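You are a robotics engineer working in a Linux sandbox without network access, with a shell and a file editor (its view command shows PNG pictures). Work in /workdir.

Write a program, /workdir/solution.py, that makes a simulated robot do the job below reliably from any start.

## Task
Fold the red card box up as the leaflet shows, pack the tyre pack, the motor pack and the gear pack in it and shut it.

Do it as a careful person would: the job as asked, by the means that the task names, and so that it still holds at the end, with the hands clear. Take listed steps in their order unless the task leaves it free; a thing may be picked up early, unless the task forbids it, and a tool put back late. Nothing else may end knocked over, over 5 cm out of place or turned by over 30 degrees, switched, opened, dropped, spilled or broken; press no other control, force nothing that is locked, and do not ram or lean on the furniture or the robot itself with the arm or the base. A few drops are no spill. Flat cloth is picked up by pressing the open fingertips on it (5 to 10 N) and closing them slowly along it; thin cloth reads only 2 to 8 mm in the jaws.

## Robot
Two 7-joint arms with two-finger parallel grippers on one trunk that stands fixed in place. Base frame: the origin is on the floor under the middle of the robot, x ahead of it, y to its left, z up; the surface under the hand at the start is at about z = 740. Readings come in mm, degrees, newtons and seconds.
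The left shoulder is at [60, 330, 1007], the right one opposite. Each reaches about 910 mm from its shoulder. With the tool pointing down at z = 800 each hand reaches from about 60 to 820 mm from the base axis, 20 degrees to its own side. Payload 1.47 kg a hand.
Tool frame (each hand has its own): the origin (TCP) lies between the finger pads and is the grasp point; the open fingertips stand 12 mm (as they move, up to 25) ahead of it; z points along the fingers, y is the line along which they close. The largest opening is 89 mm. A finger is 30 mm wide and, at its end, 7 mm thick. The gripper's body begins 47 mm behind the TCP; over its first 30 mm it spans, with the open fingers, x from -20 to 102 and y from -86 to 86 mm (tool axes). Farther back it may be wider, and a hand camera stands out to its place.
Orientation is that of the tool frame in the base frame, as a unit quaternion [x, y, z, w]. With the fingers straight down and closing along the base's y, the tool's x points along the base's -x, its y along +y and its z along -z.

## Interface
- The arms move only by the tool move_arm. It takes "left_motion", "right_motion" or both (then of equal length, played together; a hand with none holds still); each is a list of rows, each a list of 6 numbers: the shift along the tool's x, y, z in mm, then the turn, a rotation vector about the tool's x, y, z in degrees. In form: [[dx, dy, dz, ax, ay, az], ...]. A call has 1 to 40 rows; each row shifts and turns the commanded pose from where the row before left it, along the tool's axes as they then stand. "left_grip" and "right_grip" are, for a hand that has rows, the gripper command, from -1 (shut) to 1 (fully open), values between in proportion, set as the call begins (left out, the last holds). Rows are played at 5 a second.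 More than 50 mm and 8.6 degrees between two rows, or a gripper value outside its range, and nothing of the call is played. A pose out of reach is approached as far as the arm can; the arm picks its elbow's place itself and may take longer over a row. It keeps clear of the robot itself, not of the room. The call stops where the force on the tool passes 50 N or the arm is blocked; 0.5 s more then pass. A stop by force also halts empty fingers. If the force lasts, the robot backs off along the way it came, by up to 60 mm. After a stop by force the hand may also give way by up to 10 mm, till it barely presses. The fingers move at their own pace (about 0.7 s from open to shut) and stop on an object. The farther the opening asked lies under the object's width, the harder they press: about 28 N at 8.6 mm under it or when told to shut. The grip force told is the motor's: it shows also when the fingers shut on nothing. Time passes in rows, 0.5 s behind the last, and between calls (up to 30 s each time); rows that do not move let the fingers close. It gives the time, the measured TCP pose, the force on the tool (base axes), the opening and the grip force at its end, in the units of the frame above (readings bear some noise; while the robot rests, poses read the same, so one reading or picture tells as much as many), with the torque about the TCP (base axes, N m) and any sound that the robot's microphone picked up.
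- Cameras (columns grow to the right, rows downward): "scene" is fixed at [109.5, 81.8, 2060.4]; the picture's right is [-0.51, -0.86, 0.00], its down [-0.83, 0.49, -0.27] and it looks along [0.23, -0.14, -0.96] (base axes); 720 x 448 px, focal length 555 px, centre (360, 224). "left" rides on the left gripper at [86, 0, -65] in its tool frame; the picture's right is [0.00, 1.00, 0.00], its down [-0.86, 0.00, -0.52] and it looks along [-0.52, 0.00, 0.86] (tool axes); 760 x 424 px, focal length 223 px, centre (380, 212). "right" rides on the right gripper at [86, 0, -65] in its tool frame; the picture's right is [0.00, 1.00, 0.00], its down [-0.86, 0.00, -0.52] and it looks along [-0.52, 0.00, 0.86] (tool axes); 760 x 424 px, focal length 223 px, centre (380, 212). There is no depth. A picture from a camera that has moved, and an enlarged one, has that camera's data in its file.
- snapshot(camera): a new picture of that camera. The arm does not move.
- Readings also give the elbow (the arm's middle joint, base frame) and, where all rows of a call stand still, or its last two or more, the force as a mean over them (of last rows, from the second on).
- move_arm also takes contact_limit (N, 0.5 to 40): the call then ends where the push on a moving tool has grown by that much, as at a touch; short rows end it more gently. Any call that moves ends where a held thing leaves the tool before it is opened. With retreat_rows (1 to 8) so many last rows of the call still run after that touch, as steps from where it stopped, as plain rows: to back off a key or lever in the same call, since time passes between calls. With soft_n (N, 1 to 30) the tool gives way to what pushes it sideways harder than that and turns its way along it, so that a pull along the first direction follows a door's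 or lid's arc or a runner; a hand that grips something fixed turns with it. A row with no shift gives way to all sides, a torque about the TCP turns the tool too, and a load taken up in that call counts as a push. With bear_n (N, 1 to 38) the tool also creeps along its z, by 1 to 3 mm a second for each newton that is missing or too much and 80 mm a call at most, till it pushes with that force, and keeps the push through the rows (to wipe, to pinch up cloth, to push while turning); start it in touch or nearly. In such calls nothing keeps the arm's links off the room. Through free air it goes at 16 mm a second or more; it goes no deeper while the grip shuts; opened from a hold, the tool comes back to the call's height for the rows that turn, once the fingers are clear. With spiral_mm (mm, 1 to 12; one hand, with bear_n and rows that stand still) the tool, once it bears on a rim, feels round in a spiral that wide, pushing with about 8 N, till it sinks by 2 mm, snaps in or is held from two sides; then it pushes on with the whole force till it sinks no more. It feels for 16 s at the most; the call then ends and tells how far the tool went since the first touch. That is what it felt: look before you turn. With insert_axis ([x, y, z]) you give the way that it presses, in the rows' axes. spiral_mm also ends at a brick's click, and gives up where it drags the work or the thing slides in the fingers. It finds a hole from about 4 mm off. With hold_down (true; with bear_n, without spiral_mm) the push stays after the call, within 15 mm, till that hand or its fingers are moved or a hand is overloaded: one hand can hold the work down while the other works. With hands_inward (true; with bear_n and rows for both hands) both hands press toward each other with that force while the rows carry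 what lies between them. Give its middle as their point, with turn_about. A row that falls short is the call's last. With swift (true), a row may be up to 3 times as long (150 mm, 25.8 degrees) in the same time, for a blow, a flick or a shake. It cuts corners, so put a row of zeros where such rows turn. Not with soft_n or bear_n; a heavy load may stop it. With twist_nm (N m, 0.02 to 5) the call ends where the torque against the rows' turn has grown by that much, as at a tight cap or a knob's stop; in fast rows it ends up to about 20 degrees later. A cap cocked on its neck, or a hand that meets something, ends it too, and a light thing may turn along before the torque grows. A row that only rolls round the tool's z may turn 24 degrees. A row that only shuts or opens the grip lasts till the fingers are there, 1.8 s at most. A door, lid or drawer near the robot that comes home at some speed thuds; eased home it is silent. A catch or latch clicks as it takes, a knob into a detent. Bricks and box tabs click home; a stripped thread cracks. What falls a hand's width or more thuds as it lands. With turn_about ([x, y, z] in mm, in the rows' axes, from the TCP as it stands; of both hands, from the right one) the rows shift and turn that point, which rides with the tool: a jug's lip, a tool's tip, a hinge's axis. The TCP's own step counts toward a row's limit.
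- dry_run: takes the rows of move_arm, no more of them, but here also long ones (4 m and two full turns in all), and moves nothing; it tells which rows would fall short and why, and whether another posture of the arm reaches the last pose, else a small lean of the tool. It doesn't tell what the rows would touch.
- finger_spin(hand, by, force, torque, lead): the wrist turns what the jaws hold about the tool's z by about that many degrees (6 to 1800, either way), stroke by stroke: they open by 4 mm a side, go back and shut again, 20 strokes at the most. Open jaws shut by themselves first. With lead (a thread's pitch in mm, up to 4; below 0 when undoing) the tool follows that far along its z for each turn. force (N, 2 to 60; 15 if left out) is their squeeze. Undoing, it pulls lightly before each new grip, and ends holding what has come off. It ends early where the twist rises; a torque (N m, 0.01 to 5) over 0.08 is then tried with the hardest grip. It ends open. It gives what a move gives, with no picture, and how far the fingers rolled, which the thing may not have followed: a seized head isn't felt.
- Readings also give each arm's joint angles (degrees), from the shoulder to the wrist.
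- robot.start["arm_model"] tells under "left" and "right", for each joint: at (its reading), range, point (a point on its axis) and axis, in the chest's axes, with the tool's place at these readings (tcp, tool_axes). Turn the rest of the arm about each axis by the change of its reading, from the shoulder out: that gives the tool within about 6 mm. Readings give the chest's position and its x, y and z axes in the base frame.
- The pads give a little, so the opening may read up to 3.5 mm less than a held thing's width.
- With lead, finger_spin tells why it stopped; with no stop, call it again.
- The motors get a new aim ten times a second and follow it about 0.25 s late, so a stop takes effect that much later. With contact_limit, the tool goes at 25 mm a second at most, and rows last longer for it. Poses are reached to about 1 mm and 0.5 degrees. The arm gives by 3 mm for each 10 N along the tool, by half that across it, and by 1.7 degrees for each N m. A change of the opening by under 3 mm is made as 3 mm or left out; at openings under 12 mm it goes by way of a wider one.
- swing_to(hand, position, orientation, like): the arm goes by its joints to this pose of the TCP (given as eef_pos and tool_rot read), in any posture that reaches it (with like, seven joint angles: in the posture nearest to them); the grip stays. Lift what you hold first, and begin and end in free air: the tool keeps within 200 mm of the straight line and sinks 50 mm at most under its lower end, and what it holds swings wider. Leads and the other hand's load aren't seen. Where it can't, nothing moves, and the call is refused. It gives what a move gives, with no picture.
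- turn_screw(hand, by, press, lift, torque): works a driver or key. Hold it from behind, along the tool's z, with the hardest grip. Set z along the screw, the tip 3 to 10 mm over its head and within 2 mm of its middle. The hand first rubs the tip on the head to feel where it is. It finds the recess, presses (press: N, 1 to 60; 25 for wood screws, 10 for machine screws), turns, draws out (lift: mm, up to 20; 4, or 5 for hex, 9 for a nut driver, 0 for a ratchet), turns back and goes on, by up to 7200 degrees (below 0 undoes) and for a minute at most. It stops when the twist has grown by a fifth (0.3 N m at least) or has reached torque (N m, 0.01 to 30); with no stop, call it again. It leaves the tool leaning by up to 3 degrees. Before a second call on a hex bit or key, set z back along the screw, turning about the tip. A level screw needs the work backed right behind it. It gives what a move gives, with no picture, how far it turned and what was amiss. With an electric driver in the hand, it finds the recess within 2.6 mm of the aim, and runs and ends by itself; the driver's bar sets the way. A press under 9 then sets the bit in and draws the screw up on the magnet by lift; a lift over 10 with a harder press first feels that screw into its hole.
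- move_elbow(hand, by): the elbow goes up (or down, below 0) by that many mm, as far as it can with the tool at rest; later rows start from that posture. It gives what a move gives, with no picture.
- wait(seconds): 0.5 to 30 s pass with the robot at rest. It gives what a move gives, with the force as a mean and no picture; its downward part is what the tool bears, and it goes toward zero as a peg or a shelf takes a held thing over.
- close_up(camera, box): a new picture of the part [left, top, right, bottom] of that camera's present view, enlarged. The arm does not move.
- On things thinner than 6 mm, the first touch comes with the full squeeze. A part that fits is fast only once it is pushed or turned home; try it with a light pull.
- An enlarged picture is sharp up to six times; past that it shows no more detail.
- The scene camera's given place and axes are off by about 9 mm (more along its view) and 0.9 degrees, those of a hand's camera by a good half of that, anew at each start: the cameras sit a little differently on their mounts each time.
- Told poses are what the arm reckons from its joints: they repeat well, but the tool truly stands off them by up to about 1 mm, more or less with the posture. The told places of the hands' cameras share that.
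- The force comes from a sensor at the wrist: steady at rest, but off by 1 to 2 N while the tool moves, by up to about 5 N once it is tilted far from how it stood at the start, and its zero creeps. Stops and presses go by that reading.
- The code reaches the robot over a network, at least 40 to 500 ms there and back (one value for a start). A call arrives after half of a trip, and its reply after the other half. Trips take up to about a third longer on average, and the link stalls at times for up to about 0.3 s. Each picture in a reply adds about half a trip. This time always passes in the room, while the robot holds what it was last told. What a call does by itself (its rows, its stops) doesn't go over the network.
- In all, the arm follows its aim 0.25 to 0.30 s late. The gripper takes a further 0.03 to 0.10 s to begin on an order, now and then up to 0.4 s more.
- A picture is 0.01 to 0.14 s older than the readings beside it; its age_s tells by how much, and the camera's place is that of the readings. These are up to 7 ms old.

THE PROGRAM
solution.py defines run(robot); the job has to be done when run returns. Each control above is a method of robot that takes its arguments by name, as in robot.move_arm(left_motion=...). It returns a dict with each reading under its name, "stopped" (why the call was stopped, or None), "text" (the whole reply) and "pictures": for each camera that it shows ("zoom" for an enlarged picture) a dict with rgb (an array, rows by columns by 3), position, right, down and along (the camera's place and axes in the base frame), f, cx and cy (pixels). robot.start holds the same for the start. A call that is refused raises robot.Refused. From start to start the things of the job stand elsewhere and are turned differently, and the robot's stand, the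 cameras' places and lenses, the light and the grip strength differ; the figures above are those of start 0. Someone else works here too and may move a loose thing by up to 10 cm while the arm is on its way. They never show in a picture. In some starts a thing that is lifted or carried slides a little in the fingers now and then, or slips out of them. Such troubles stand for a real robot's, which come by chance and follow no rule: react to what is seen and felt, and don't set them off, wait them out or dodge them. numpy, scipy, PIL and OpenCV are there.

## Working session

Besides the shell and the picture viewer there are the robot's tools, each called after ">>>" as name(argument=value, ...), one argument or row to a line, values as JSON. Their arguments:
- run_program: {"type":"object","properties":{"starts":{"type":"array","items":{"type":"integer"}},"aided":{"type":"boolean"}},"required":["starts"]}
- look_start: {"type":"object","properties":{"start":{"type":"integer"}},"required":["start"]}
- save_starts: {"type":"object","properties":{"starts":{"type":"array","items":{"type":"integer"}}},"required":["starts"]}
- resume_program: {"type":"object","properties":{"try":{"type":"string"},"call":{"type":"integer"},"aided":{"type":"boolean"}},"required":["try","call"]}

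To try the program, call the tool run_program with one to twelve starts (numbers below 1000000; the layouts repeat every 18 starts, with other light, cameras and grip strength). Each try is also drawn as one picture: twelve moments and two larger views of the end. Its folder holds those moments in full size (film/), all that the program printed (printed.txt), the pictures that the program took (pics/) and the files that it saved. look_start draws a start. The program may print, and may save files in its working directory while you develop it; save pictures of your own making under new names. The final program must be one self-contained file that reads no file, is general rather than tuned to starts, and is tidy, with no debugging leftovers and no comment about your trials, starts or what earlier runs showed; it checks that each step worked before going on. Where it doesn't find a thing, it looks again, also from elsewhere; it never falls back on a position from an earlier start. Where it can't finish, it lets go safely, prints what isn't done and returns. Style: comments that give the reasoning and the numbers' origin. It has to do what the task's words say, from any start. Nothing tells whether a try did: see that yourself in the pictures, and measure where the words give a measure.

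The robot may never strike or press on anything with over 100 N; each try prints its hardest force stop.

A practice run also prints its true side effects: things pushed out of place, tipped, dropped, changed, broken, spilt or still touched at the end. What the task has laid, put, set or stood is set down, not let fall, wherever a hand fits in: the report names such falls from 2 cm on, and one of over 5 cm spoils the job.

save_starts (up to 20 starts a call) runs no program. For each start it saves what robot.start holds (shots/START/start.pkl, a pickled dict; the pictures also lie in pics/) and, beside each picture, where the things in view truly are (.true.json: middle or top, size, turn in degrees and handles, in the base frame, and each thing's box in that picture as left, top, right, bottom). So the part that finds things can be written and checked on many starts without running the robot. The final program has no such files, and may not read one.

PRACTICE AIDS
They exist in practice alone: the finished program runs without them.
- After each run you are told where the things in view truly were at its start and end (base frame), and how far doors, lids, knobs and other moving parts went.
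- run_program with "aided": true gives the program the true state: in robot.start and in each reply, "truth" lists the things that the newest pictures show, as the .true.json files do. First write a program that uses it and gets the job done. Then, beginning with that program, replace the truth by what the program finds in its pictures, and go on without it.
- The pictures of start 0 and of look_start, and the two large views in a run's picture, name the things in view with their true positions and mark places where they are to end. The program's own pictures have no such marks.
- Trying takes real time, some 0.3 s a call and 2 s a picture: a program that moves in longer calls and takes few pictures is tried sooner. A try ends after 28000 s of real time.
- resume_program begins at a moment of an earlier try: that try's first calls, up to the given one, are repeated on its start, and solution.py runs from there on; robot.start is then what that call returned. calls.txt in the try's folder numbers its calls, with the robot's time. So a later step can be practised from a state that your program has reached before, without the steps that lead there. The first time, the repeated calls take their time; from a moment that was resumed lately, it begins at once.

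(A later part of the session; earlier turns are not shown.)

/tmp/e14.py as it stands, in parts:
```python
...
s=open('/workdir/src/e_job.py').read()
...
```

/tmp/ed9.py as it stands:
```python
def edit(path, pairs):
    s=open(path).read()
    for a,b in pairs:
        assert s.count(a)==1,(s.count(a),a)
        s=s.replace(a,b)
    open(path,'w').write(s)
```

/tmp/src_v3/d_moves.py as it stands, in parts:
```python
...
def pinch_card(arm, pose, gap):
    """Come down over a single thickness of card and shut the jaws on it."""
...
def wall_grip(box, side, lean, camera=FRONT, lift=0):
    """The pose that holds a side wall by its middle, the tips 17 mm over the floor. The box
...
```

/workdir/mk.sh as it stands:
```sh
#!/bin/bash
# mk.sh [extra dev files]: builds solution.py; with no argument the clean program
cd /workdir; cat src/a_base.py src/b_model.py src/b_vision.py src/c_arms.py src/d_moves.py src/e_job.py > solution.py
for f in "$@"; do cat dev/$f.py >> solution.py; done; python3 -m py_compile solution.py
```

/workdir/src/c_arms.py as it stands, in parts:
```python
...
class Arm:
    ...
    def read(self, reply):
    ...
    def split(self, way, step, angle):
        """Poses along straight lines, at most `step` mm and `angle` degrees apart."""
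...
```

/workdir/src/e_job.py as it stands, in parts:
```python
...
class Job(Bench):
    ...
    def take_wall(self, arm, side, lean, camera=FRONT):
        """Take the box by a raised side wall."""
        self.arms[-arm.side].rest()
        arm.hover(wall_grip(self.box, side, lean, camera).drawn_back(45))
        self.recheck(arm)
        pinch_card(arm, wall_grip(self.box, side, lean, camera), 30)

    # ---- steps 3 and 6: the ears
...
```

```bash
cd /workdir && cat dev/debug.py | head -120; cat src/b_vision.py
```

```text
# ======================= development only
import time as _time, sys as _sys, traceback as _tb
np.set_printoptions(precision=1, suppress=True, linewidth=200)
_T = {}; _N = [0]; _run = run
_NAMES = {'front wall':'front','wall top':'top','inner wall':'inner','back wall':'back','lid flap':'flap','left lid wing':'left wing','right lid wing':'right wing'}
def _short(n): return ''.join(w[0].upper() if w in ('left','right') else w[:2] if ' ' in n else w[:4] for w in n.split())
class _Spy:
    def __init__(s, r): s._r = r; s.start = r.start; s.Refused = r.Refused; s._note(r.start)
    def _note(s, r):
        for t in r.get('truth') or []:
            n = t['name'].replace('red card box ', ''); _T[_NAMES.get(n, n)] = t; t['call'] = _N[0]
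        if r.get('heard'): _log('    heard', r['heard'])
        if r.get('stopped') and 'as was asked' not in r['stopped']: _log('    stop', r['stopped'][:90])
        if 'out of reach' in r.get('text', ''): _log('    stop REACH', [v for k, v in r.items() if 'out of reach' in k])
        s.t = r.get('time', getattr(s, 't', 0))
    def __getattr__(s, k):
        def f(**kw):
            if _N[0] >= _STOP[0]: raise KeyError('stop')
            _N[0] += 1; r = getattr(s._r, k)(**kw); s._note(r); _trace(k, kw, r); return r
        return f
_LOG = []; _TR = []; _LAST = {}
def _trace(k, kw, r):
    if 'left_eef_pos' not in r: return
    o = '%d %s %s' % (_N[0], k[:5], kw.get('hand', ''.join(h[0] for h in ('left', 'right') if h + '_motion' in kw))[:1])
    for h in ('left', 'right'):
        p, f = vec(*r[h + '_eef_pos']) - TABLE * UP, vec(*r[h + '_ft_force'])
        if h + '_motion' in kw or kw.get('hand') == h or norm(f) > 4: o += ' %s%s F%s g%.1f' % (h[0].upper(), p, f, r[h + '_finger_gap'])
    for n, t in _T.items():
        v = round(t['now']) if 'now' in t else (round(t['centre'][0]), round(t['centre'][1]), round(t['yaw']), round(t.get('tilt', 0))) if 'pack' in n or n == 'red card box' else None
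        if v is not None and _LAST.get(n, 0) != v: o += ' %s=%s' % (_short(n), v); _LAST[n] = v
    _TR.append(o.replace('[ ', '[').replace('  ', ' ').replace('  ', ' ') + (' STOP' if r.get('stopped') else ''))
def _log(*a):
    _LOG.append('[%d] ' % _N[0] + ' '.join(str(x) for x in a))
def _cmp(box, full=True):
    o = '%.0f %.0f %.0f' % (box['x'], box['y'], box['yaw']); t = _T.get('red card box')
    if t:
        c = Frame(*t['centre'][:2], t['yaw']).point((0, HALF_Y * (cos(t['tilt']) - 1), 0))
        o += ' err %s' % vec(box['x'] - c[0], box['y'] - c[1], wrap(box['yaw'] - t['yaw']))
    if full:
        for n in PANELS:
            tv = t['tilt'] if n == 'floor' and t else _T.get(n, {}).get('now')
            if tv is not None and n == 'back': tv -= t['tilt']
            if n in box or (tv and abs(tv) > 3): o += ' %s=%.0f' % (_short(n), box[n]) + ('' if tv is None or abs(tv - box[n]) < 2.5 else '(%.0f)' % tv)
    return o
def _wrap(cls, name, after=None, before=None):
    f = getattr(cls, name) if cls else globals()[name]
    def g(*a, **k):
        if before: before(*a, **k)
        r = f(*a, **k)
        if after: after(r, *a, **k)
        return r
    if cls: setattr(cls, name, g)
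    else: globals()[name] = g
_Q = [0]
_wrap(None, 'fit_box', lambda r, *a, **k: _Q.__setitem__(0, r[1]) or (r[1] < .62 and _log('    poor fit %.2f' % r[1], _cmp(r[0], False))))
_wrap(Bench, 'look', lambda r, s, *a: _log('  look q%.2f' % _Q[0], _cmp(s.box)))
_wrap(Bench, 'recheck', lambda r, s, *a: _log('  recheck q%.2f' % _Q[0], _cmp(s.box, False)))
_wrap(Bench, 'attempt', before=lambda s, n, *a, **k: None)
_wrap(Bench, 'survey', lambda r, s: _log('survey', _cmp(s.box), [(n, round(p.x), round(p.y)) for n, p in s.packs.items()]))
_wrap(Bench, 'choose_spot', lambda r, *a: _log('spot', dict(r)))
def _pk(r, s, hold, pack):
    name = pack.name; arm = hold.arm
    t = _T.get(name + ' pack'); _log('  took', name, arm.hand, hold[1:], 'gap', arm.gap, vec(r.x, r.y, r.yaw), 'err', t and vec(r.x - t['centre'][0], r.y - t['centre'][1], wrap(r.yaw - t['yaw'], 180)))
_wrap(Bench, 'take', _pk)
def _cr(r, s, hold, pack, route, *a):
    name = pack.name; goal = route[-1]
    t = _T.get(name + ' pack'); _log('  put', name, vec(goal.x, goal.y, goal.yaw), 'true', t and (t['centre'], t['yaw'], t['tilt']))
_wrap(Bench, 'carry', _cr)
_wrap(Arm, 'press', lambda r, s, *a: _log('  press', s.hand, s.force, 'z', round(s.pose.position[2] - TABLE, 1)))
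_print = print
def print(*a): _log('!!', *a); _print(*a)
_STOP = [10 ** 6]; _FROM = [None]; _UNTIL = [None]
import pickle as _pk_, base64 as _b64, zlib as _z
def _dump(job, name):
    d = {k: v for k, v in job.__dict__.items() if k not in ('right', 'left', 'arms', 'packs', 'robot', 'failures')}
    d = {k: ('Box', dict(v)) if isinstance(v, Box) else v for k, v in d.items()}
    d['packed'] = [tuple(p) for p in job.packed]
    arms = {a.hand: dict(chain={k: tuple(v) if k == 'tool' else v for k, v in a.chain.__dict__.items()}, cam=a.camera.__dict__, aim=tuple(a.aim)) for a in job.arms.values()}
    open('state_%03d.b64' % _N[0], 'w').write(_b64.b64encode(_z.compress(_pk_.dumps((name, _N[0], d, {n: tuple(p) for n, p in job.packs.items()}, arms)))).decode())
_steps = Job.steps
def _steps2(job):
    skip = None
    if _FROM[0]:
        skip, _N[0], d, packs, arms = _pk_.loads(_z.decompress(_b64.b64decode(_FROM[0])))
        job.__dict__.update({k: Box(v[1]) if isinstance(v, tuple) and v[:1] == ('Box',) else v for k, v in d.items()})
        job.packs = {n: Pack(*p) for n, p in packs.items()}; job.packed = [Pack(*p) for p in job.packed]
        for a in job.arms.values():
            t = arms[a.hand]; a.chain.__dict__.update(t['chain']); a.chain.tool = Pose(*a.chain.tool); a.camera.__dict__.update(t['cam']); a.aim = Pose(*t['aim'])
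    for name, f in _steps(job):
        if name == _UNTIL[0]: return
        if skip and name != skip: continue
        skip = None
        yield name, lambda name=name, f=f: (_dump(job, name), _log('==', name), f())
Job.steps = _steps2
_chain = Chain.__init__
Chain.__init__ = lambda s, st, h: None if _FROM[0] else _chain(s, st, h)
def run(robot):
    spy = _Spy(robot)
    try: _run(spy)
    except Exception: _log(_tb.format_exc()); _print(_tb.format_exc()[-150:])
    _log('end t=%.0f' % spy.t, 'FINAL', ' '.join('%s=%.0f' % (_short(n), t['now']) for n, t in _T.items() if 'now' in t and n in ('lid', 'back', 'flap', 'front', 'inner'))); open('trace.txt', 'w').write('\n'.join(_TR) + '\n'); open('log.txt', 'w').write('\n'.join(_LOG) + '\n')
# -------------------------------------------------------------------- vision

def sample(image, pixels):
    """The image's values at pixel positions (any shape, by 2); 0 outside it."""
    pixels = np.clip(pixels, -1e4, 1e4).astype(np.float32)
    values = cv2.remap(image, pixels.reshape(len(pixels), -1, 2), None, cv2.INTER_LINEAR)
    return values.reshape(pixels.shape[:-1] + image.shape[2:])


def fill(shape, polygons):
    mask = np.zeros(shape, np.uint8)
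    for polygon in polygons:
        cv2.fillPoly(mask, [np.round(np.clip(polygon, -4e3, 4e3) * 8).astype(np.int32)], 1, shift=3)
    return mask


class Camera:
    """What is learnt about a hand's camera during the survey."""

    def __init__(self):
        self.error = np.zeros(6)        # shift and turn from its told place and axes
        self.table_hue = np.zeros(2)    # log(R / G) and log(B / G) of the bare table


class View:
    """A picture from a hand's camera."""

    def __init__(self, picture, camera):
        self.camera = camera
        axes = np.column_stack([picture[key] for key in ("right", "down", "along")])
        self.told = Pose(np.array(picture["position"], float), axes)
        self.focal, self.centre = picture["f"], vec(picture["cx"], picture["cy"]) - 0.5
        self.rgb = cv2.GaussianBlur(np.asarray(picture["rgb"], np.float32), (0, 0), 0.7)
        red, green, blue = cv2.split(self.rgb)
        self.shape = red.shape
        self.redness = red - green
        # (R - G) / (R + G) is near 0.5 on the card, also in shade, and under 0.2 on wood.
        self.card = (self.redness > 0.26 * (red + green) + 6).astype(np.float32)
        # The black fingers tell nothing of what lies behind them.
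        self.dark = ((self.rgb.max(2) < 70) & (self.card == 0)).astype(np.float32)
        self.vote = 2 * self.card - 1 + self.dark
        self.hue = np.log(np.dstack([red + 4, blue + 4]) / (green + 4)[..., None])

    @property
    def eye(self):
        return self.told.position + self.told.axes @ self.camera.error[:3]

    def project(self, points):
        local = (points - self.eye) @ (self.told.axes @ turn(self.camera.error[3:]))
        return self.centre + self.focal * local[..., :2] / np.maximum(local[..., 2:], 1)

    def on_table(self, pixel, height):
        """The point at this height over the table that a pixel shows."""
        axes = self.told.axes @ turn(self.camera.error[3:])
        ray = axes @ np.r_[(pixel - self.centre) / self.focal, 1]
        return self.eye + ray * (TABLE + height - self.eye[2]) / min(ray[2], -1e-3)

    def tints(self):
        """How much redder and how much bluer than the table each pixel is."""
        return cv2.split((self.hue - self.camera.table_hue).astype(np.float32))

    def table_like(self):
        """1 where the hue is the table's. The floor is redder by 0.12 or more, the
        leaflets are bluer by 0.15."""
        redder, bluer = (cv2.blur(tint, (5, 5)) for tint in self.tints())
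        return ((abs(redder) < 0.045) & (abs(bluer) < 0.07)) * (1 - self.dark)

    def silhouette(self, box):
        return fill(self.shape, [self.project(PANELS[name].outline @ rotation.T + shift)
                                 for name, (rotation, shift) in box.faces(self.eye).items()])

    def rim(self, box, part="rim"):
        """Pixels of points all round the panels; one mm along or out of the rim if asked."""
        return self.project(np.vstack([
            (PANELS[name].rim + (0 if part == "rim" else getattr(PANELS[name], part)))
            @ rotation.T + shift for name, (rotation, shift) in box.faces(self.eye).items()]))

    def broadside(self, box):
        """Which of the rim's points are on a panel that is not seen edge on; such a
        panel shows only its brown cut edge."""
        rays = [(self.eye - PANELS[name].rim @ rotation.T - shift, rotation[:, 2])
                for name, (rotation, shift) in box.placements().items()]
        return np.concatenate([abs(ray @ normal) > 0.15 * norm(ray, axis=1)
                               for ray, normal in rays])

    def match(self, box, reach):
        """Pair the rim's points on the box's silhouette with the nearest edge of red
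        within `reach` pixels. Returns their indices, their normals, the edges' pixels,
        and how many such points lay in plain view."""
        pixels = self.rim(box)
        along = self.rim(box, "tangents") - pixels
        normals = along[:, ::-1] * (1, -1) / (norm(along, axis=1)[:, None] + 1e-9)
        normals *= np.sign(np.sum(normals * (self.rim(box, "outward") - pixels), 1))[:, None]
        covered = cv2.morphologyEx(self.silhouette(box), cv2.MORPH_CLOSE, np.ones((5, 5)))
        free = (1 - covered) * (1 - self.dark)
        beyond = pixels[:, None] + normals[:, None] * vec(3, 5)[:, None]
        index = np.flatnonzero((sample(free, beyond).min(1) > 0.6) & self.broadside(box))
        if not len(index):
            return index, normals[index], pixels[index], 0
        steps = np.arange(-reach - 3, reach + 3.1, 0.5)
        rays = pixels[index, None] + normals[index, None] * steps[:, None]
        redness, card, dark = (sample(image, rays)
                               for image in (self.redness, self.card, self.dark))
        # An edge has red 3 pixels before it, and neither red nor a finger 3 pixels after.
        drop = (redness[:, 4:-8] - redness[:, 8:-4]) * (card[:, :-12] > 0.5)
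        drop *= card[:, 12:] + dark[:, 12:] < 0.5
        best = np.argmax(drop / (1 + (steps[6:-6] / reach) ** 2), axis=1)
        rows = np.arange(len(index))
        found = drop[rows, best] > 12
        # Its exact place is the centre of the fall in redness.
        around = best[:, None] + np.arange(1, 12)
        fall = np.maximum(-np.diff(redness[rows[:, None], around], axis=1), 0) ** 2 + 1e-9
        offset = np.sum(fall * (steps[around[:, :-1]] + 0.25), 1) / fall.sum(1)
        edges = pixels[index] + normals[index] * offset[:, None]
        return index[found], normals[index[found]], edges[found], len(index)


PLACE = {"x": 10, "y": 10, "yaw": 5}    # how far a step may shift the box unnoticed


def fit_box(views, box, free, cameras=(), reaches=(10, 6, 4, 3)):
    """Adjust the box's free values, {name: how far off it may be}, and any cameras'
    errors, till its silhouette lies on the edges of red. Returns the box and the
    share of its visible outline that fits within 1.5 pixels."""
    names = list(free)
    prior = np.r_[[box[name] for name in names], np.zeros(6 * len(cameras))]
    # A hand's camera is told to be off by about 5 mm and 0.5 degrees.
    spread = np.r_[list(free.values()), [5, 5, 5, 0.5, 0.5, 0.5] * len(cameras)]
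    values = np.concatenate([prior[:len(names)]] + [camera.error for camera in cameras])

    def apply(values):
        for camera, error in zip(cameras, values[len(names):].reshape(-1, 6)):
            camera.error = error
        return box.changed(dict(zip(names, values)))

    def misfit(values):
        guess = apply(values)
        return np.concatenate([np.sum((view.rim(guess)[index] - edges) * normals, 1)
                               for view, (index, normals, edges, _) in zip(views, matches)])

    for reach in reaches:
        matches = [view.match(apply(values), reach) for view in views]
        residual = misfit(values)
        slopes = np.column_stack([(misfit(values + 0.05 * unit) - residual) / 0.05
                                  for unit in np.eye(len(values))])
        step = np.zeros(len(values))
        for scale in np.linspace(reach, reach / 5, 6):    # ever less weight on outliers
            weighted = slopes.T / (1 + ((residual + slopes @ step) / scale) ** 2)
            step = np.linalg.solve(weighted @ slopes + np.diag(spread ** -2.0),
                                   (prior - values) / spread ** 2 - weighted @ residual)
        values = values + step
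    fitting = np.sum(np.abs(misfit(values)) < 1.5)
    return apply(values), fitting / max(40, sum(match[3] for match in matches))


# The table as a grid of cells, wide enough for all that the arms can reach.
CELL = 4.0
GRID = np.stack(np.meshgrid(np.arange(100, 900, CELL), np.arange(-600, 600, CELL), TABLE,
                            indexing="ij"), -1)[:, :, 0]


def cells(points):
    """(column, row) in the grid."""
    return ((points - GRID[0, 0]) / CELL)[..., 1::-1]


def search_box(views, box, yaws):
    """The place and turn at which the box's silhouette covers the most red and the
    least else, seen on the table's plane. Raised panels are drawn as they look at the
    box's given place, so for a folded box the result overshoots, by up to two thirds."""
    span = 90    # cells; the raised lid hides the table up to 360 mm from the box's origin
    votes = [np.pad(sample(view.vote, view.project(GRID + CARD * UP)), span) for view in views]
    best = (-np.inf, box)
    for yaw in yaws:
        guess, scores = box.changed({"yaw": yaw}), 0
        for view, vote in zip(views, votes):
            rays = [outline - view.eye for outline in guess.outlines()]
            shadows = [cells(view.eye + ray * (TABLE + CARD - view.eye[2]) / ray[:, 2:])
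                       - cells(guess.frame().origin) + span for ray in rays]
            template = fill((2 * span + 1,) * 2, shadows).astype(np.float32)
            scores = scores + cv2.matchTemplate(vote, template, cv2.TM_CCORR)
        if scores.max() > best[0]:
            x, y, _ = GRID[np.unravel_index(scores.argmax(), scores.shape)]
            best = scores.max(), guess.changed({"x": x, "y": y})
    return best[1]


def search_angle(views, box, name, angles):
    """The box with that panel at the angle whose silhouette covers the most red."""
    return max((box.changed({name: angle}) for angle in angles),
               key=lambda guess: sum(np.sum(view.vote * view.silhouette(guess)) for view in views))


def grown(mask, distance):
    """A mask of cells, widened by a distance."""
    return cv2.distanceTransform((mask == 0).astype(np.uint8), cv2.DIST_L2, 5) * CELL <= distance


def area(frame, left, right, near, far):
    """The cells of a rectangle in a frame."""
    corners = [(left, near, 0), (right, near, 0), (right, far, 0), (left, far, 0)]
    return fill(GRID.shape[:2], [cells(frame.point(corners))]) > 0


def footprint(box, height=0):
    """The cells under the box, or under those of its panels that reach above a height."""
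    return fill(GRID.shape[:2], [cells(outline) for outline in box.outlines()
                                 if not height or outline[:, 2].max() > TABLE + height]) > 0


def map_table(views, box):
    """(top, bare): the cells of the table's top, and those of them that some view
    shows empty or that lie under the blank."""
    blank = grown(footprint(box), 8)
    ring = grown(blank, 25) & ~blank    # mostly bare table, so it gives the table's hue
    for camera in {view.camera for view in views}:
        hues = np.vstack([sample(view.hue, view.project(GRID[ring]))
                          for view in views if view.camera is camera])
        camera.table_hue = np.median(hues[hues.any(1)], 0)
    seen = agreed = 0
    for view in views:
        pixels = view.project(GRID)
        clear = sample(1 - view.dark, pixels) > 0.99
        seen, agreed = seen + clear, agreed + clear * sample(view.table_like(), pixels)
    # Gloss spoils a cell in some views only; specks under 16 mm wide do not count as bare.
    bare = grown(~grown(agreed <= 0.4 * seen, 8), 8)
    # Patches of the wall have the table's hue too. So the top is taken as the rectangle
    # round the blank that holds the most bare cells and the fewest others.
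    score = np.where(bare | blank, 1, -1)
    row, column = np.argwhere(blank).mean(0).astype(int)
    near, far, right, left = row - 20, row + 20, column - 20, column + 20
    for _ in range(3):
        across = score[near:far].sum(0)
        right = column - np.argmax(np.cumsum(across[column::-1]))
        left = column + np.argmax(np.cumsum(across[column:])) + 1
        along = score[:, right:left].sum(1)
        near = row - np.argmax(np.cumsum(along[row::-1]))
        far = row + np.argmax(np.cumsum(along[row:])) + 1
    top = np.zeros_like(bare)
    top[near:, right:left] = True    # at the far side, the leaflet hides the edge
    return top, top & (bare | grown(blank, 6))


# The packs in the order of the task, with their measured sizes.
PACK_SIZES = {"tyre": (56, 44, 22), "motor": (50, 30, 24), "gear": (48, 28, 20)}


class Pack(namedtuple("Pack", "name x y yaw size aside", defaults=[0])):
    """A pack as it lies. It is gripped across its first size, which lies along the yaw,
    and by `aside` off its middle line."""

    def is_too_tall(self):
        return self.size[2] > WALL - 2 * CARD

    def crosswise(self):
        length, width, height = self.size
        return self._replace(yaw=self.yaw + 90, size=(width, length, height))

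    def like(self, other):
        """The same pack, described with the yaw and the order of sizes nearest to another's."""
        pack = self.crosswise() if other.size[0] < other.size[1] else self
        return pack._replace(yaw=other.yaw + wrap(pack.yaw - other.yaw, 180))

    def distance(self, other):
        return np.hypot(self.x - other.x, self.y - other.y)

    def frame(self):
        return Frame(self.x, self.y, self.yaw)

    def footprint(self, margin=0):
        length, width = vec(*self.size[:2]) / 2 + margin
        return area(self.frame(), -length, length, -width, width)

    def corners(self):
        return self.frame().point(np.array(list(product((-.5, .5), (-.5, .5), (0, 1)))) * self.size)


def pack_colour(view, name):
    """The pixels of a pack's colour. Gloss pales it, so the limits lie near the
    table's hue; they keep out the wooden floor, the card and the black fingers."""
    redder, bluer = view.tints()
    if name == "tyre":
        return bluer < -0.15 - 2 * np.maximum(redder, 0)
    if name == "motor":    # where red is clipped at 255, yellow looks greenish too
        return (redder < -0.09) & (bluer < 0.03 - redder) & (view.rgb[..., 0] < 245)
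    return (bluer > 0.3) & (redder < -0.08) & (view.rgb[..., 2] > 45)


def pack_blobs(view, name):
    """Convex outlines of all patches of the pack's colour, with their white labels.
    A label is bluer than the table, or, where gloss hides that, brighter than it."""
    redder, bluer = view.tints()
    colour = pack_colour(view, name)
    green, table = view.rgb[..., 1], view.table_like()
    around = cv2.blur(green * table, (121, 121)) / (cv2.blur(table, (121, 121)) + 1e-3)
    neutral = (redder < 0.1) & (view.rgb.max(2) > 55)
    hulls = {}
    for white in (bluer > 0.08, (bluer > 0.08) | (green > 1.18 * around)):
        joined = (colour | white & neutral).astype(np.uint8)
        joined = cv2.morphologyEx(joined, cv2.MORPH_OPEN, np.ones((3, 3)))
        joined = cv2.morphologyEx(joined, cv2.MORPH_CLOSE, np.ones((5, 5))) & (view.card == 0)
        count, labels, stats, _ = cv2.connectedComponentsWithStats(joined)
        coloured = np.bincount(labels[colour], minlength=count)
        # The label covers much of a pack, so a small share of colour has to do.
        for label in np.flatnonzero(coloured > 15 + 0.06 * stats[:, 4]):
            left, top, width, height, _ = stats[label]
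            if min(left, top) > 0 and left + width < view.shape[1] and top + height < view.shape[0]:
                pixels = cv2.findNonZero((labels == label).astype(np.uint8))
                hulls[left, top, width, height] = cv2.convexHull(pixels)[:, 0]
    return hulls.values()


def see_packs(view, name):
    """[(misfit in mm, pack)] for each patch whose outline is about that of this pack,
    lying flat or, as after a fall, on its side."""
    length, width, height = PACK_SIZES[name]
    directions = np.array([heading(angle)[:2] for angle in range(0, 360, 15)]).T
    found = []
    for hull in pack_blobs(view, name):
        middle = view.on_table(hull.mean(0), height / 2)
        scale = (middle - view.eye) @ view.told.axes[:, 2] / view.focal    # mm per pixel
        extent = (hull @ directions).max(0)

        def misfit(values):
            outline = view.project(Pack(name, *values[:3], size).corners())
            # The fourth value lets blur widen the patch, by about a pixel.
            return np.r_[(outline @ directions).max(0) + values[3] - extent, values[3]] * scale

        # Lying on its side is the rarer case, so that shape has to fit 0.5 mm better.
        for size, doubt in (((length, width, height), 0), ((length, height, width), 0.5)):
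            guesses = [np.r_[middle[:2], yaw, 0] for yaw in range(0, 180, 15)]
            guesses.sort(key=lambda guess: np.abs(misfit(guess)).mean())
            if np.abs(misfit(guesses[0])).mean() < 9:
                fit = min((least_squares(misfit, guess, loss="soft_l1", max_nfev=15)
                           for guess in guesses[:3]), key=lambda result: result.cost)
                if abs(fit.fun[-1]) < 4:
                    found.append((np.abs(fit.fun).mean() + doubt, Pack(name, *fit.x[:3], size)))
    return found
```

```bash
cd /workdir && sed -n 66,84p runs/064_start30030/log.txt; sed -n 452,472p runs/064_start30030/trace.txt; echo; grep -an -A14 'put the motor' runs/064_start30033/log.txt | head -50; sed -n 556,565p runs/064_start30033/trace.txt
```

```text
[423]   put tyre [ 716. -208.    0.] true ([716.0, -208.0, 751.0], 0.0, 0)
[426]   recheck q0.73 405 -29 261 err [ 1.4 -0.2 -0.1]
[439]   look q0.84 392 -1 270 err [ 0.  -1.1  0.3] floo=0 fron=89 top=80 inne=99 back=39 flap=46 Rsi=93 Rfrea=83(90) Rbaea=86 Rwi=96 Lsi=88 Lfrea=80(90) Lbaea=84 Lwi=96
[439] !! put the tyre pack in
[441]   recheck q0.70 391 -0 270 err [-0.6 -0.3 -0. ]
[454]   look q0.74 408 -74 249 err [ 0.3 -0.1  0.4] floo=0 fron=89 top=80 inne=99 back=39 flap=46 Rsi=91 Rfrea=80(90) Rbaea=86 Rwi=96 Lsi=89 Lfrea=79(90) Lbaea=84 Lwi=96
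[454] !! shoved by [ 16.3 -73.  -21. ]
[454] == put the tyre pack in
[461]   took tyre right (90, 0) gap 54.7 [ 716.4 -207.7    0.6] err [0.4 0.3 0.6]
[467]     heard thud
[472]   put tyre [394.3 -43.1 360.3] true ([395.0, -43.0, 751.0], 0.0, 0)
[478]     poor fit 0.00 392 -1 270 err [149.3 -52.4   5.3]
[478]     poor fit 0.15 866 59 235 err [623.2   7.8 -30.1]
[483]     poor fit 0.00 392 -1 270 err [149.3 -52.4   5.3]
[483]     poor fit 0.08 869 7 321 err [625.8 -44.6  56.2]
[488]     poor fit 0.00 392 -1 270 err [149.3 -52.4   5.3]
[488]     poor fit 0.12 870 56 228 err [627.    4.4 -37.3]
[488] !! Stopped: the box is no longer to be seen as it should be. Not done: put the tyre pack in, put the motor pack in, put the gear pack in, shut the lid.
[488] end t=1040 FINAL inne=98 fron=89 back=47 lid=1 flap=47

89:[559] !! put the motor pack in
90-[561]   recheck q0.63 382 -0 269 err [ 0.5 -0.1 -1. ]
91-[563] !! sliding the box: a finger came down on the card's edge
92-[570]   look q0.71 382 -1 270 err [ 0.  -0.8 -0.2] floo=0 fron=89 top=80 inne=99 back=40 flap=47(49) Rsi=91 Rfrea=85(90) Rbaea=83(86) Rwi=97 Lsi=88 Lfrea=79(90) Lbaea=83 Lwi=95
93-[572]   recheck q0.68 382 -0 269 err [-0.4 -0.1 -0.8]
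94-[574] !! sliding the box: a finger came down on the card's edge
95-[581]   look q0.71 382 -1 270 err [-0.4 -0.6 -0.2] floo=0 fron=89 top=80 inne=99 back=40 flap=46(49) Rsi=91 Rfrea=85(90) Rbaea=82(86) Rwi=97 Lsi=88 Lfrea=79(90) Lbaea=83 Lwi=95
96-[583]   recheck q0.65 382 0 269 err [-0.1  0.3 -0.8]
97-[585] !! sliding the box: a finger came down on the card's edge
98-[592]   look q0.70 382 -0 270 err [ 0.2 -1.4 -0. ] floo=0 fron=89 top=80 inne=99 back=40 flap=47(49) Rsi=92 Rfrea=85(90) Rbaea=82(86) Rwi=97 Lsi=88 Lfrea=80(90) Lbaea=83(85) Lwi=95
99-[594]   recheck q0.63 382 1 269 err [ 0.3  0.1 -0.7]
100-[596] !! sliding the box: a finger came down on the card's edge
101-[603]   look q0.68 383 1 270 err [ 0.6 -1.1 -0.5] floo=0 fron=89 top=80 inne=99 back=40 flap=46(49) Rsi=91 Rfrea=85(90) Rbaea=82(86) Rwi=97 Lsi=89 Lfrea=79(90) Lbaea=83 Lwi=95
102-[605]   recheck q0.69 382 2 269 err [ 0.2 -0.  -1. ]
103-[607] !! sliding the box: a finger came down on the card's edge
--
107:[629] !! Stopped: the box could not be brought in front of the robot. Not done: put the motor pack in, put the gear pack in, shut the lid.
108-[629] end t=1261 FINAL lid=-0 back=40 flap=49 fron=89 inne=97
```

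```bash
cd /workdir && grep -a '^4[56][0-9] \|^47[0-2] ' runs/064_start30030/trace.txt | cut -c1-200; echo; sed -n 78,90p runs/064_start30033/log.txt | cut -c1-200; grep -a '^56[0-4] ' runs/064_start30033/trace.txt | cut -c1-200
```

```text
450 move_ r R[433.4 -71.1 236. ] F[0.4 0.3 0.2] g88.7
452 swing r R[433.8 -228.9 198.1] F[1.4 0.5 0.4] g88.7
454 swing r R[339.4 -380. 284.6] F[0.2 0.7 0.1] g88.7
455 swing r R[716.1 -207.1 190. ] F[0.3 0.5 0.3] g88.7
456 move_ r R[715.9 -207.4 190.2] F[0.3 0.5 0.4] g88.7
458 move_ r R[716.2 -207.9 170.6] F[0.3 0.4 0.6] g76.2
459 move_ r R[716.2 -207.4 66. ] F[0.3 0.6 0.4] g76.2
460 move_ r R[716.3 -207.3 31.9] F[0.1 0.5 0.4] g76.2
461 move_ r R[716.3 -207.4 32.1] F[0.3 0.4 0.9] g54.7
462 move_ r R[716. -207.4 43.4] F[0.3 0.5 0.3] g54.7
463 move_ r R[394.9 -209.8 43.1] F[0.4 0.6 0.2] g54.7 recabo=(266, -17, -129, 9) typa=(395, -210, 0, 0) Lwi=96 Rbaea=87 back=49 lid=1
464 move_ r R[395.3 -210. 43.1] F[0.3 0.6 0.3] g54.7
465 move_ r R[394.4 -145.5 43.9] F[0.4 0.5 0.2] g54.7 recabo=(260, 3, -116, 13) typa=(394, -146, 0, 0)
466 move_ r R[395.4 -145.6 79.9] F[0.5 0.4 0.2] g54.7 recabo=(262, 4, -114, 18) typa=(395, -146, 0, 0) back=47
467 move_ r R[394.4 -42.1 79.4] F[0.5 0.5 0.2] g55.1 recabo=(273, 33, -111, 90) typa=(395, -43, 0, 0)
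468 move_ r R[394.2 -43.2 51. ] F[0.4 0.4 0.3] g55.1 recabo=(278, 33, -111, 90) typa=(394, -44, 0, 0)
469 move_ r R[394.2 -43.1 51.1] F[0.3 0.4 0.2] g55.1 recabo=(279, 34, -111, 90) typa=(394, -43, 0, 0)
470 move_ r R[394.6 -42.5 32.2] F[0.5 0.4 1. ] g55.1 recabo=(284, 35, -110, 90) typa=(395, -43, 0, 0) STOP
471 move_ r R[394.6 -42.5 32.3] F[0.2 0.4 0.4] g61.9 recabo=(286, 37, -109, 90)
472 move_ r R[394.5 -43.2 190. ] F[0.4 0.6 0.2] g61.9 recabo=(286, 39, -108, 91)

[490] !! shoved by [ 22.4 -69.  -10.8]
[490] == put the tyre pack in
[497]   took tyre right (270, -15) gap 55.2 [ 281.9 -303.9   89.3] err [-0.1  0.1  0.3]
[514] !! packing the tyre pack: its place is not free
[520]     poor fit 0.04 401 -17 264 err [-7.  14.6  9.3]
[520]   look q0.80 408 -32 254 err [ 0.2 -0.1 -0.8] floo=0 fron=89 top=80 inne=99 back=40 flap=46(49) Rsi=90 Rfrea=85(90) Rbaea=83 Rwi=98 Lsi=90 Lfrea=79(90) Lbaea=84 Lwi=96
[522]   recheck q0.71 409 -31 254 err [ 0.8  0.6 -0.9]
[535]   look q0.71 382 -1 269 err [ 0.5 -0.8 -0.5] floo=0 fron=89 top=80 inne=99 back=40 flap=47(49) Rsi=90 Rfrea=85(90) Rbaea=83(86) Rwi=98 Lsi=89 Lfrea=78(90) Lbaea=84 Lwi=95
[542]   took tyre right (270, -15) gap 55.2 [ 281.2 -305.5   92. ] err [0.2 0.5 0. ]
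[553]   put tyre [383.1 -42.8 359.5] true ([384.0, -44.0, 754.0], -1.0, 0)
[559]   look q0.69 381 -1 270 err [ 0.4 -1.2 -0.4] floo=0 fron=89 top=80 inne=99 back=40 flap=47(49) Rsi=90 Rfrea=85(90) Rbaea=83(86) Rwi=97 Lsi=89 Lfrea=79(90) Lbaea=84 Lwi=95
[559] !! put the motor pack in
[561]   recheck q0.63 382 -0 269 err [ 0.5 -0.1 -1. ]
560 swing r R[388.7 -87.4 189.7] F[-0.7 0.5 -0.6] g88.8
562 move_ r R[388.5 -86.2 87.9] F[-0.6 0.4 -0.7] g30.0
563 move_ r R[388.3 -85.8 49.7] F[-1. 0. 0.6] g30.0 recabo=(382, 0, -90, 0) typa=(384, -43, -1, 0) inne=97 STOP
564 move_ r R[388. -85.6 189.8] F[-0.7 0.6 -0.9] g30.0
```

```bash
cd /workdir && python3 - <<'E'
exec(open('/tmp/ed9.py').read().split("\nedit(")[0]) if False else None
p='src/e_job.py'; s=open(p).read()
old='''        pinch_card(arm, wall_grip(self.box, side, lean, camera), 30)
'''
new='''        # A pack in the box leaves only 22 mm beside the wall for the inner finger.
        pinch_card(arm, wall_grip(self.box, side, lean, camera), 18 if self.packed else 30)
'''
assert s.count(old)==1; open(p,'w').write(s.replace(old,new))
E
./mk.sh debug sab5 && echo ok
```

```text
ok
```

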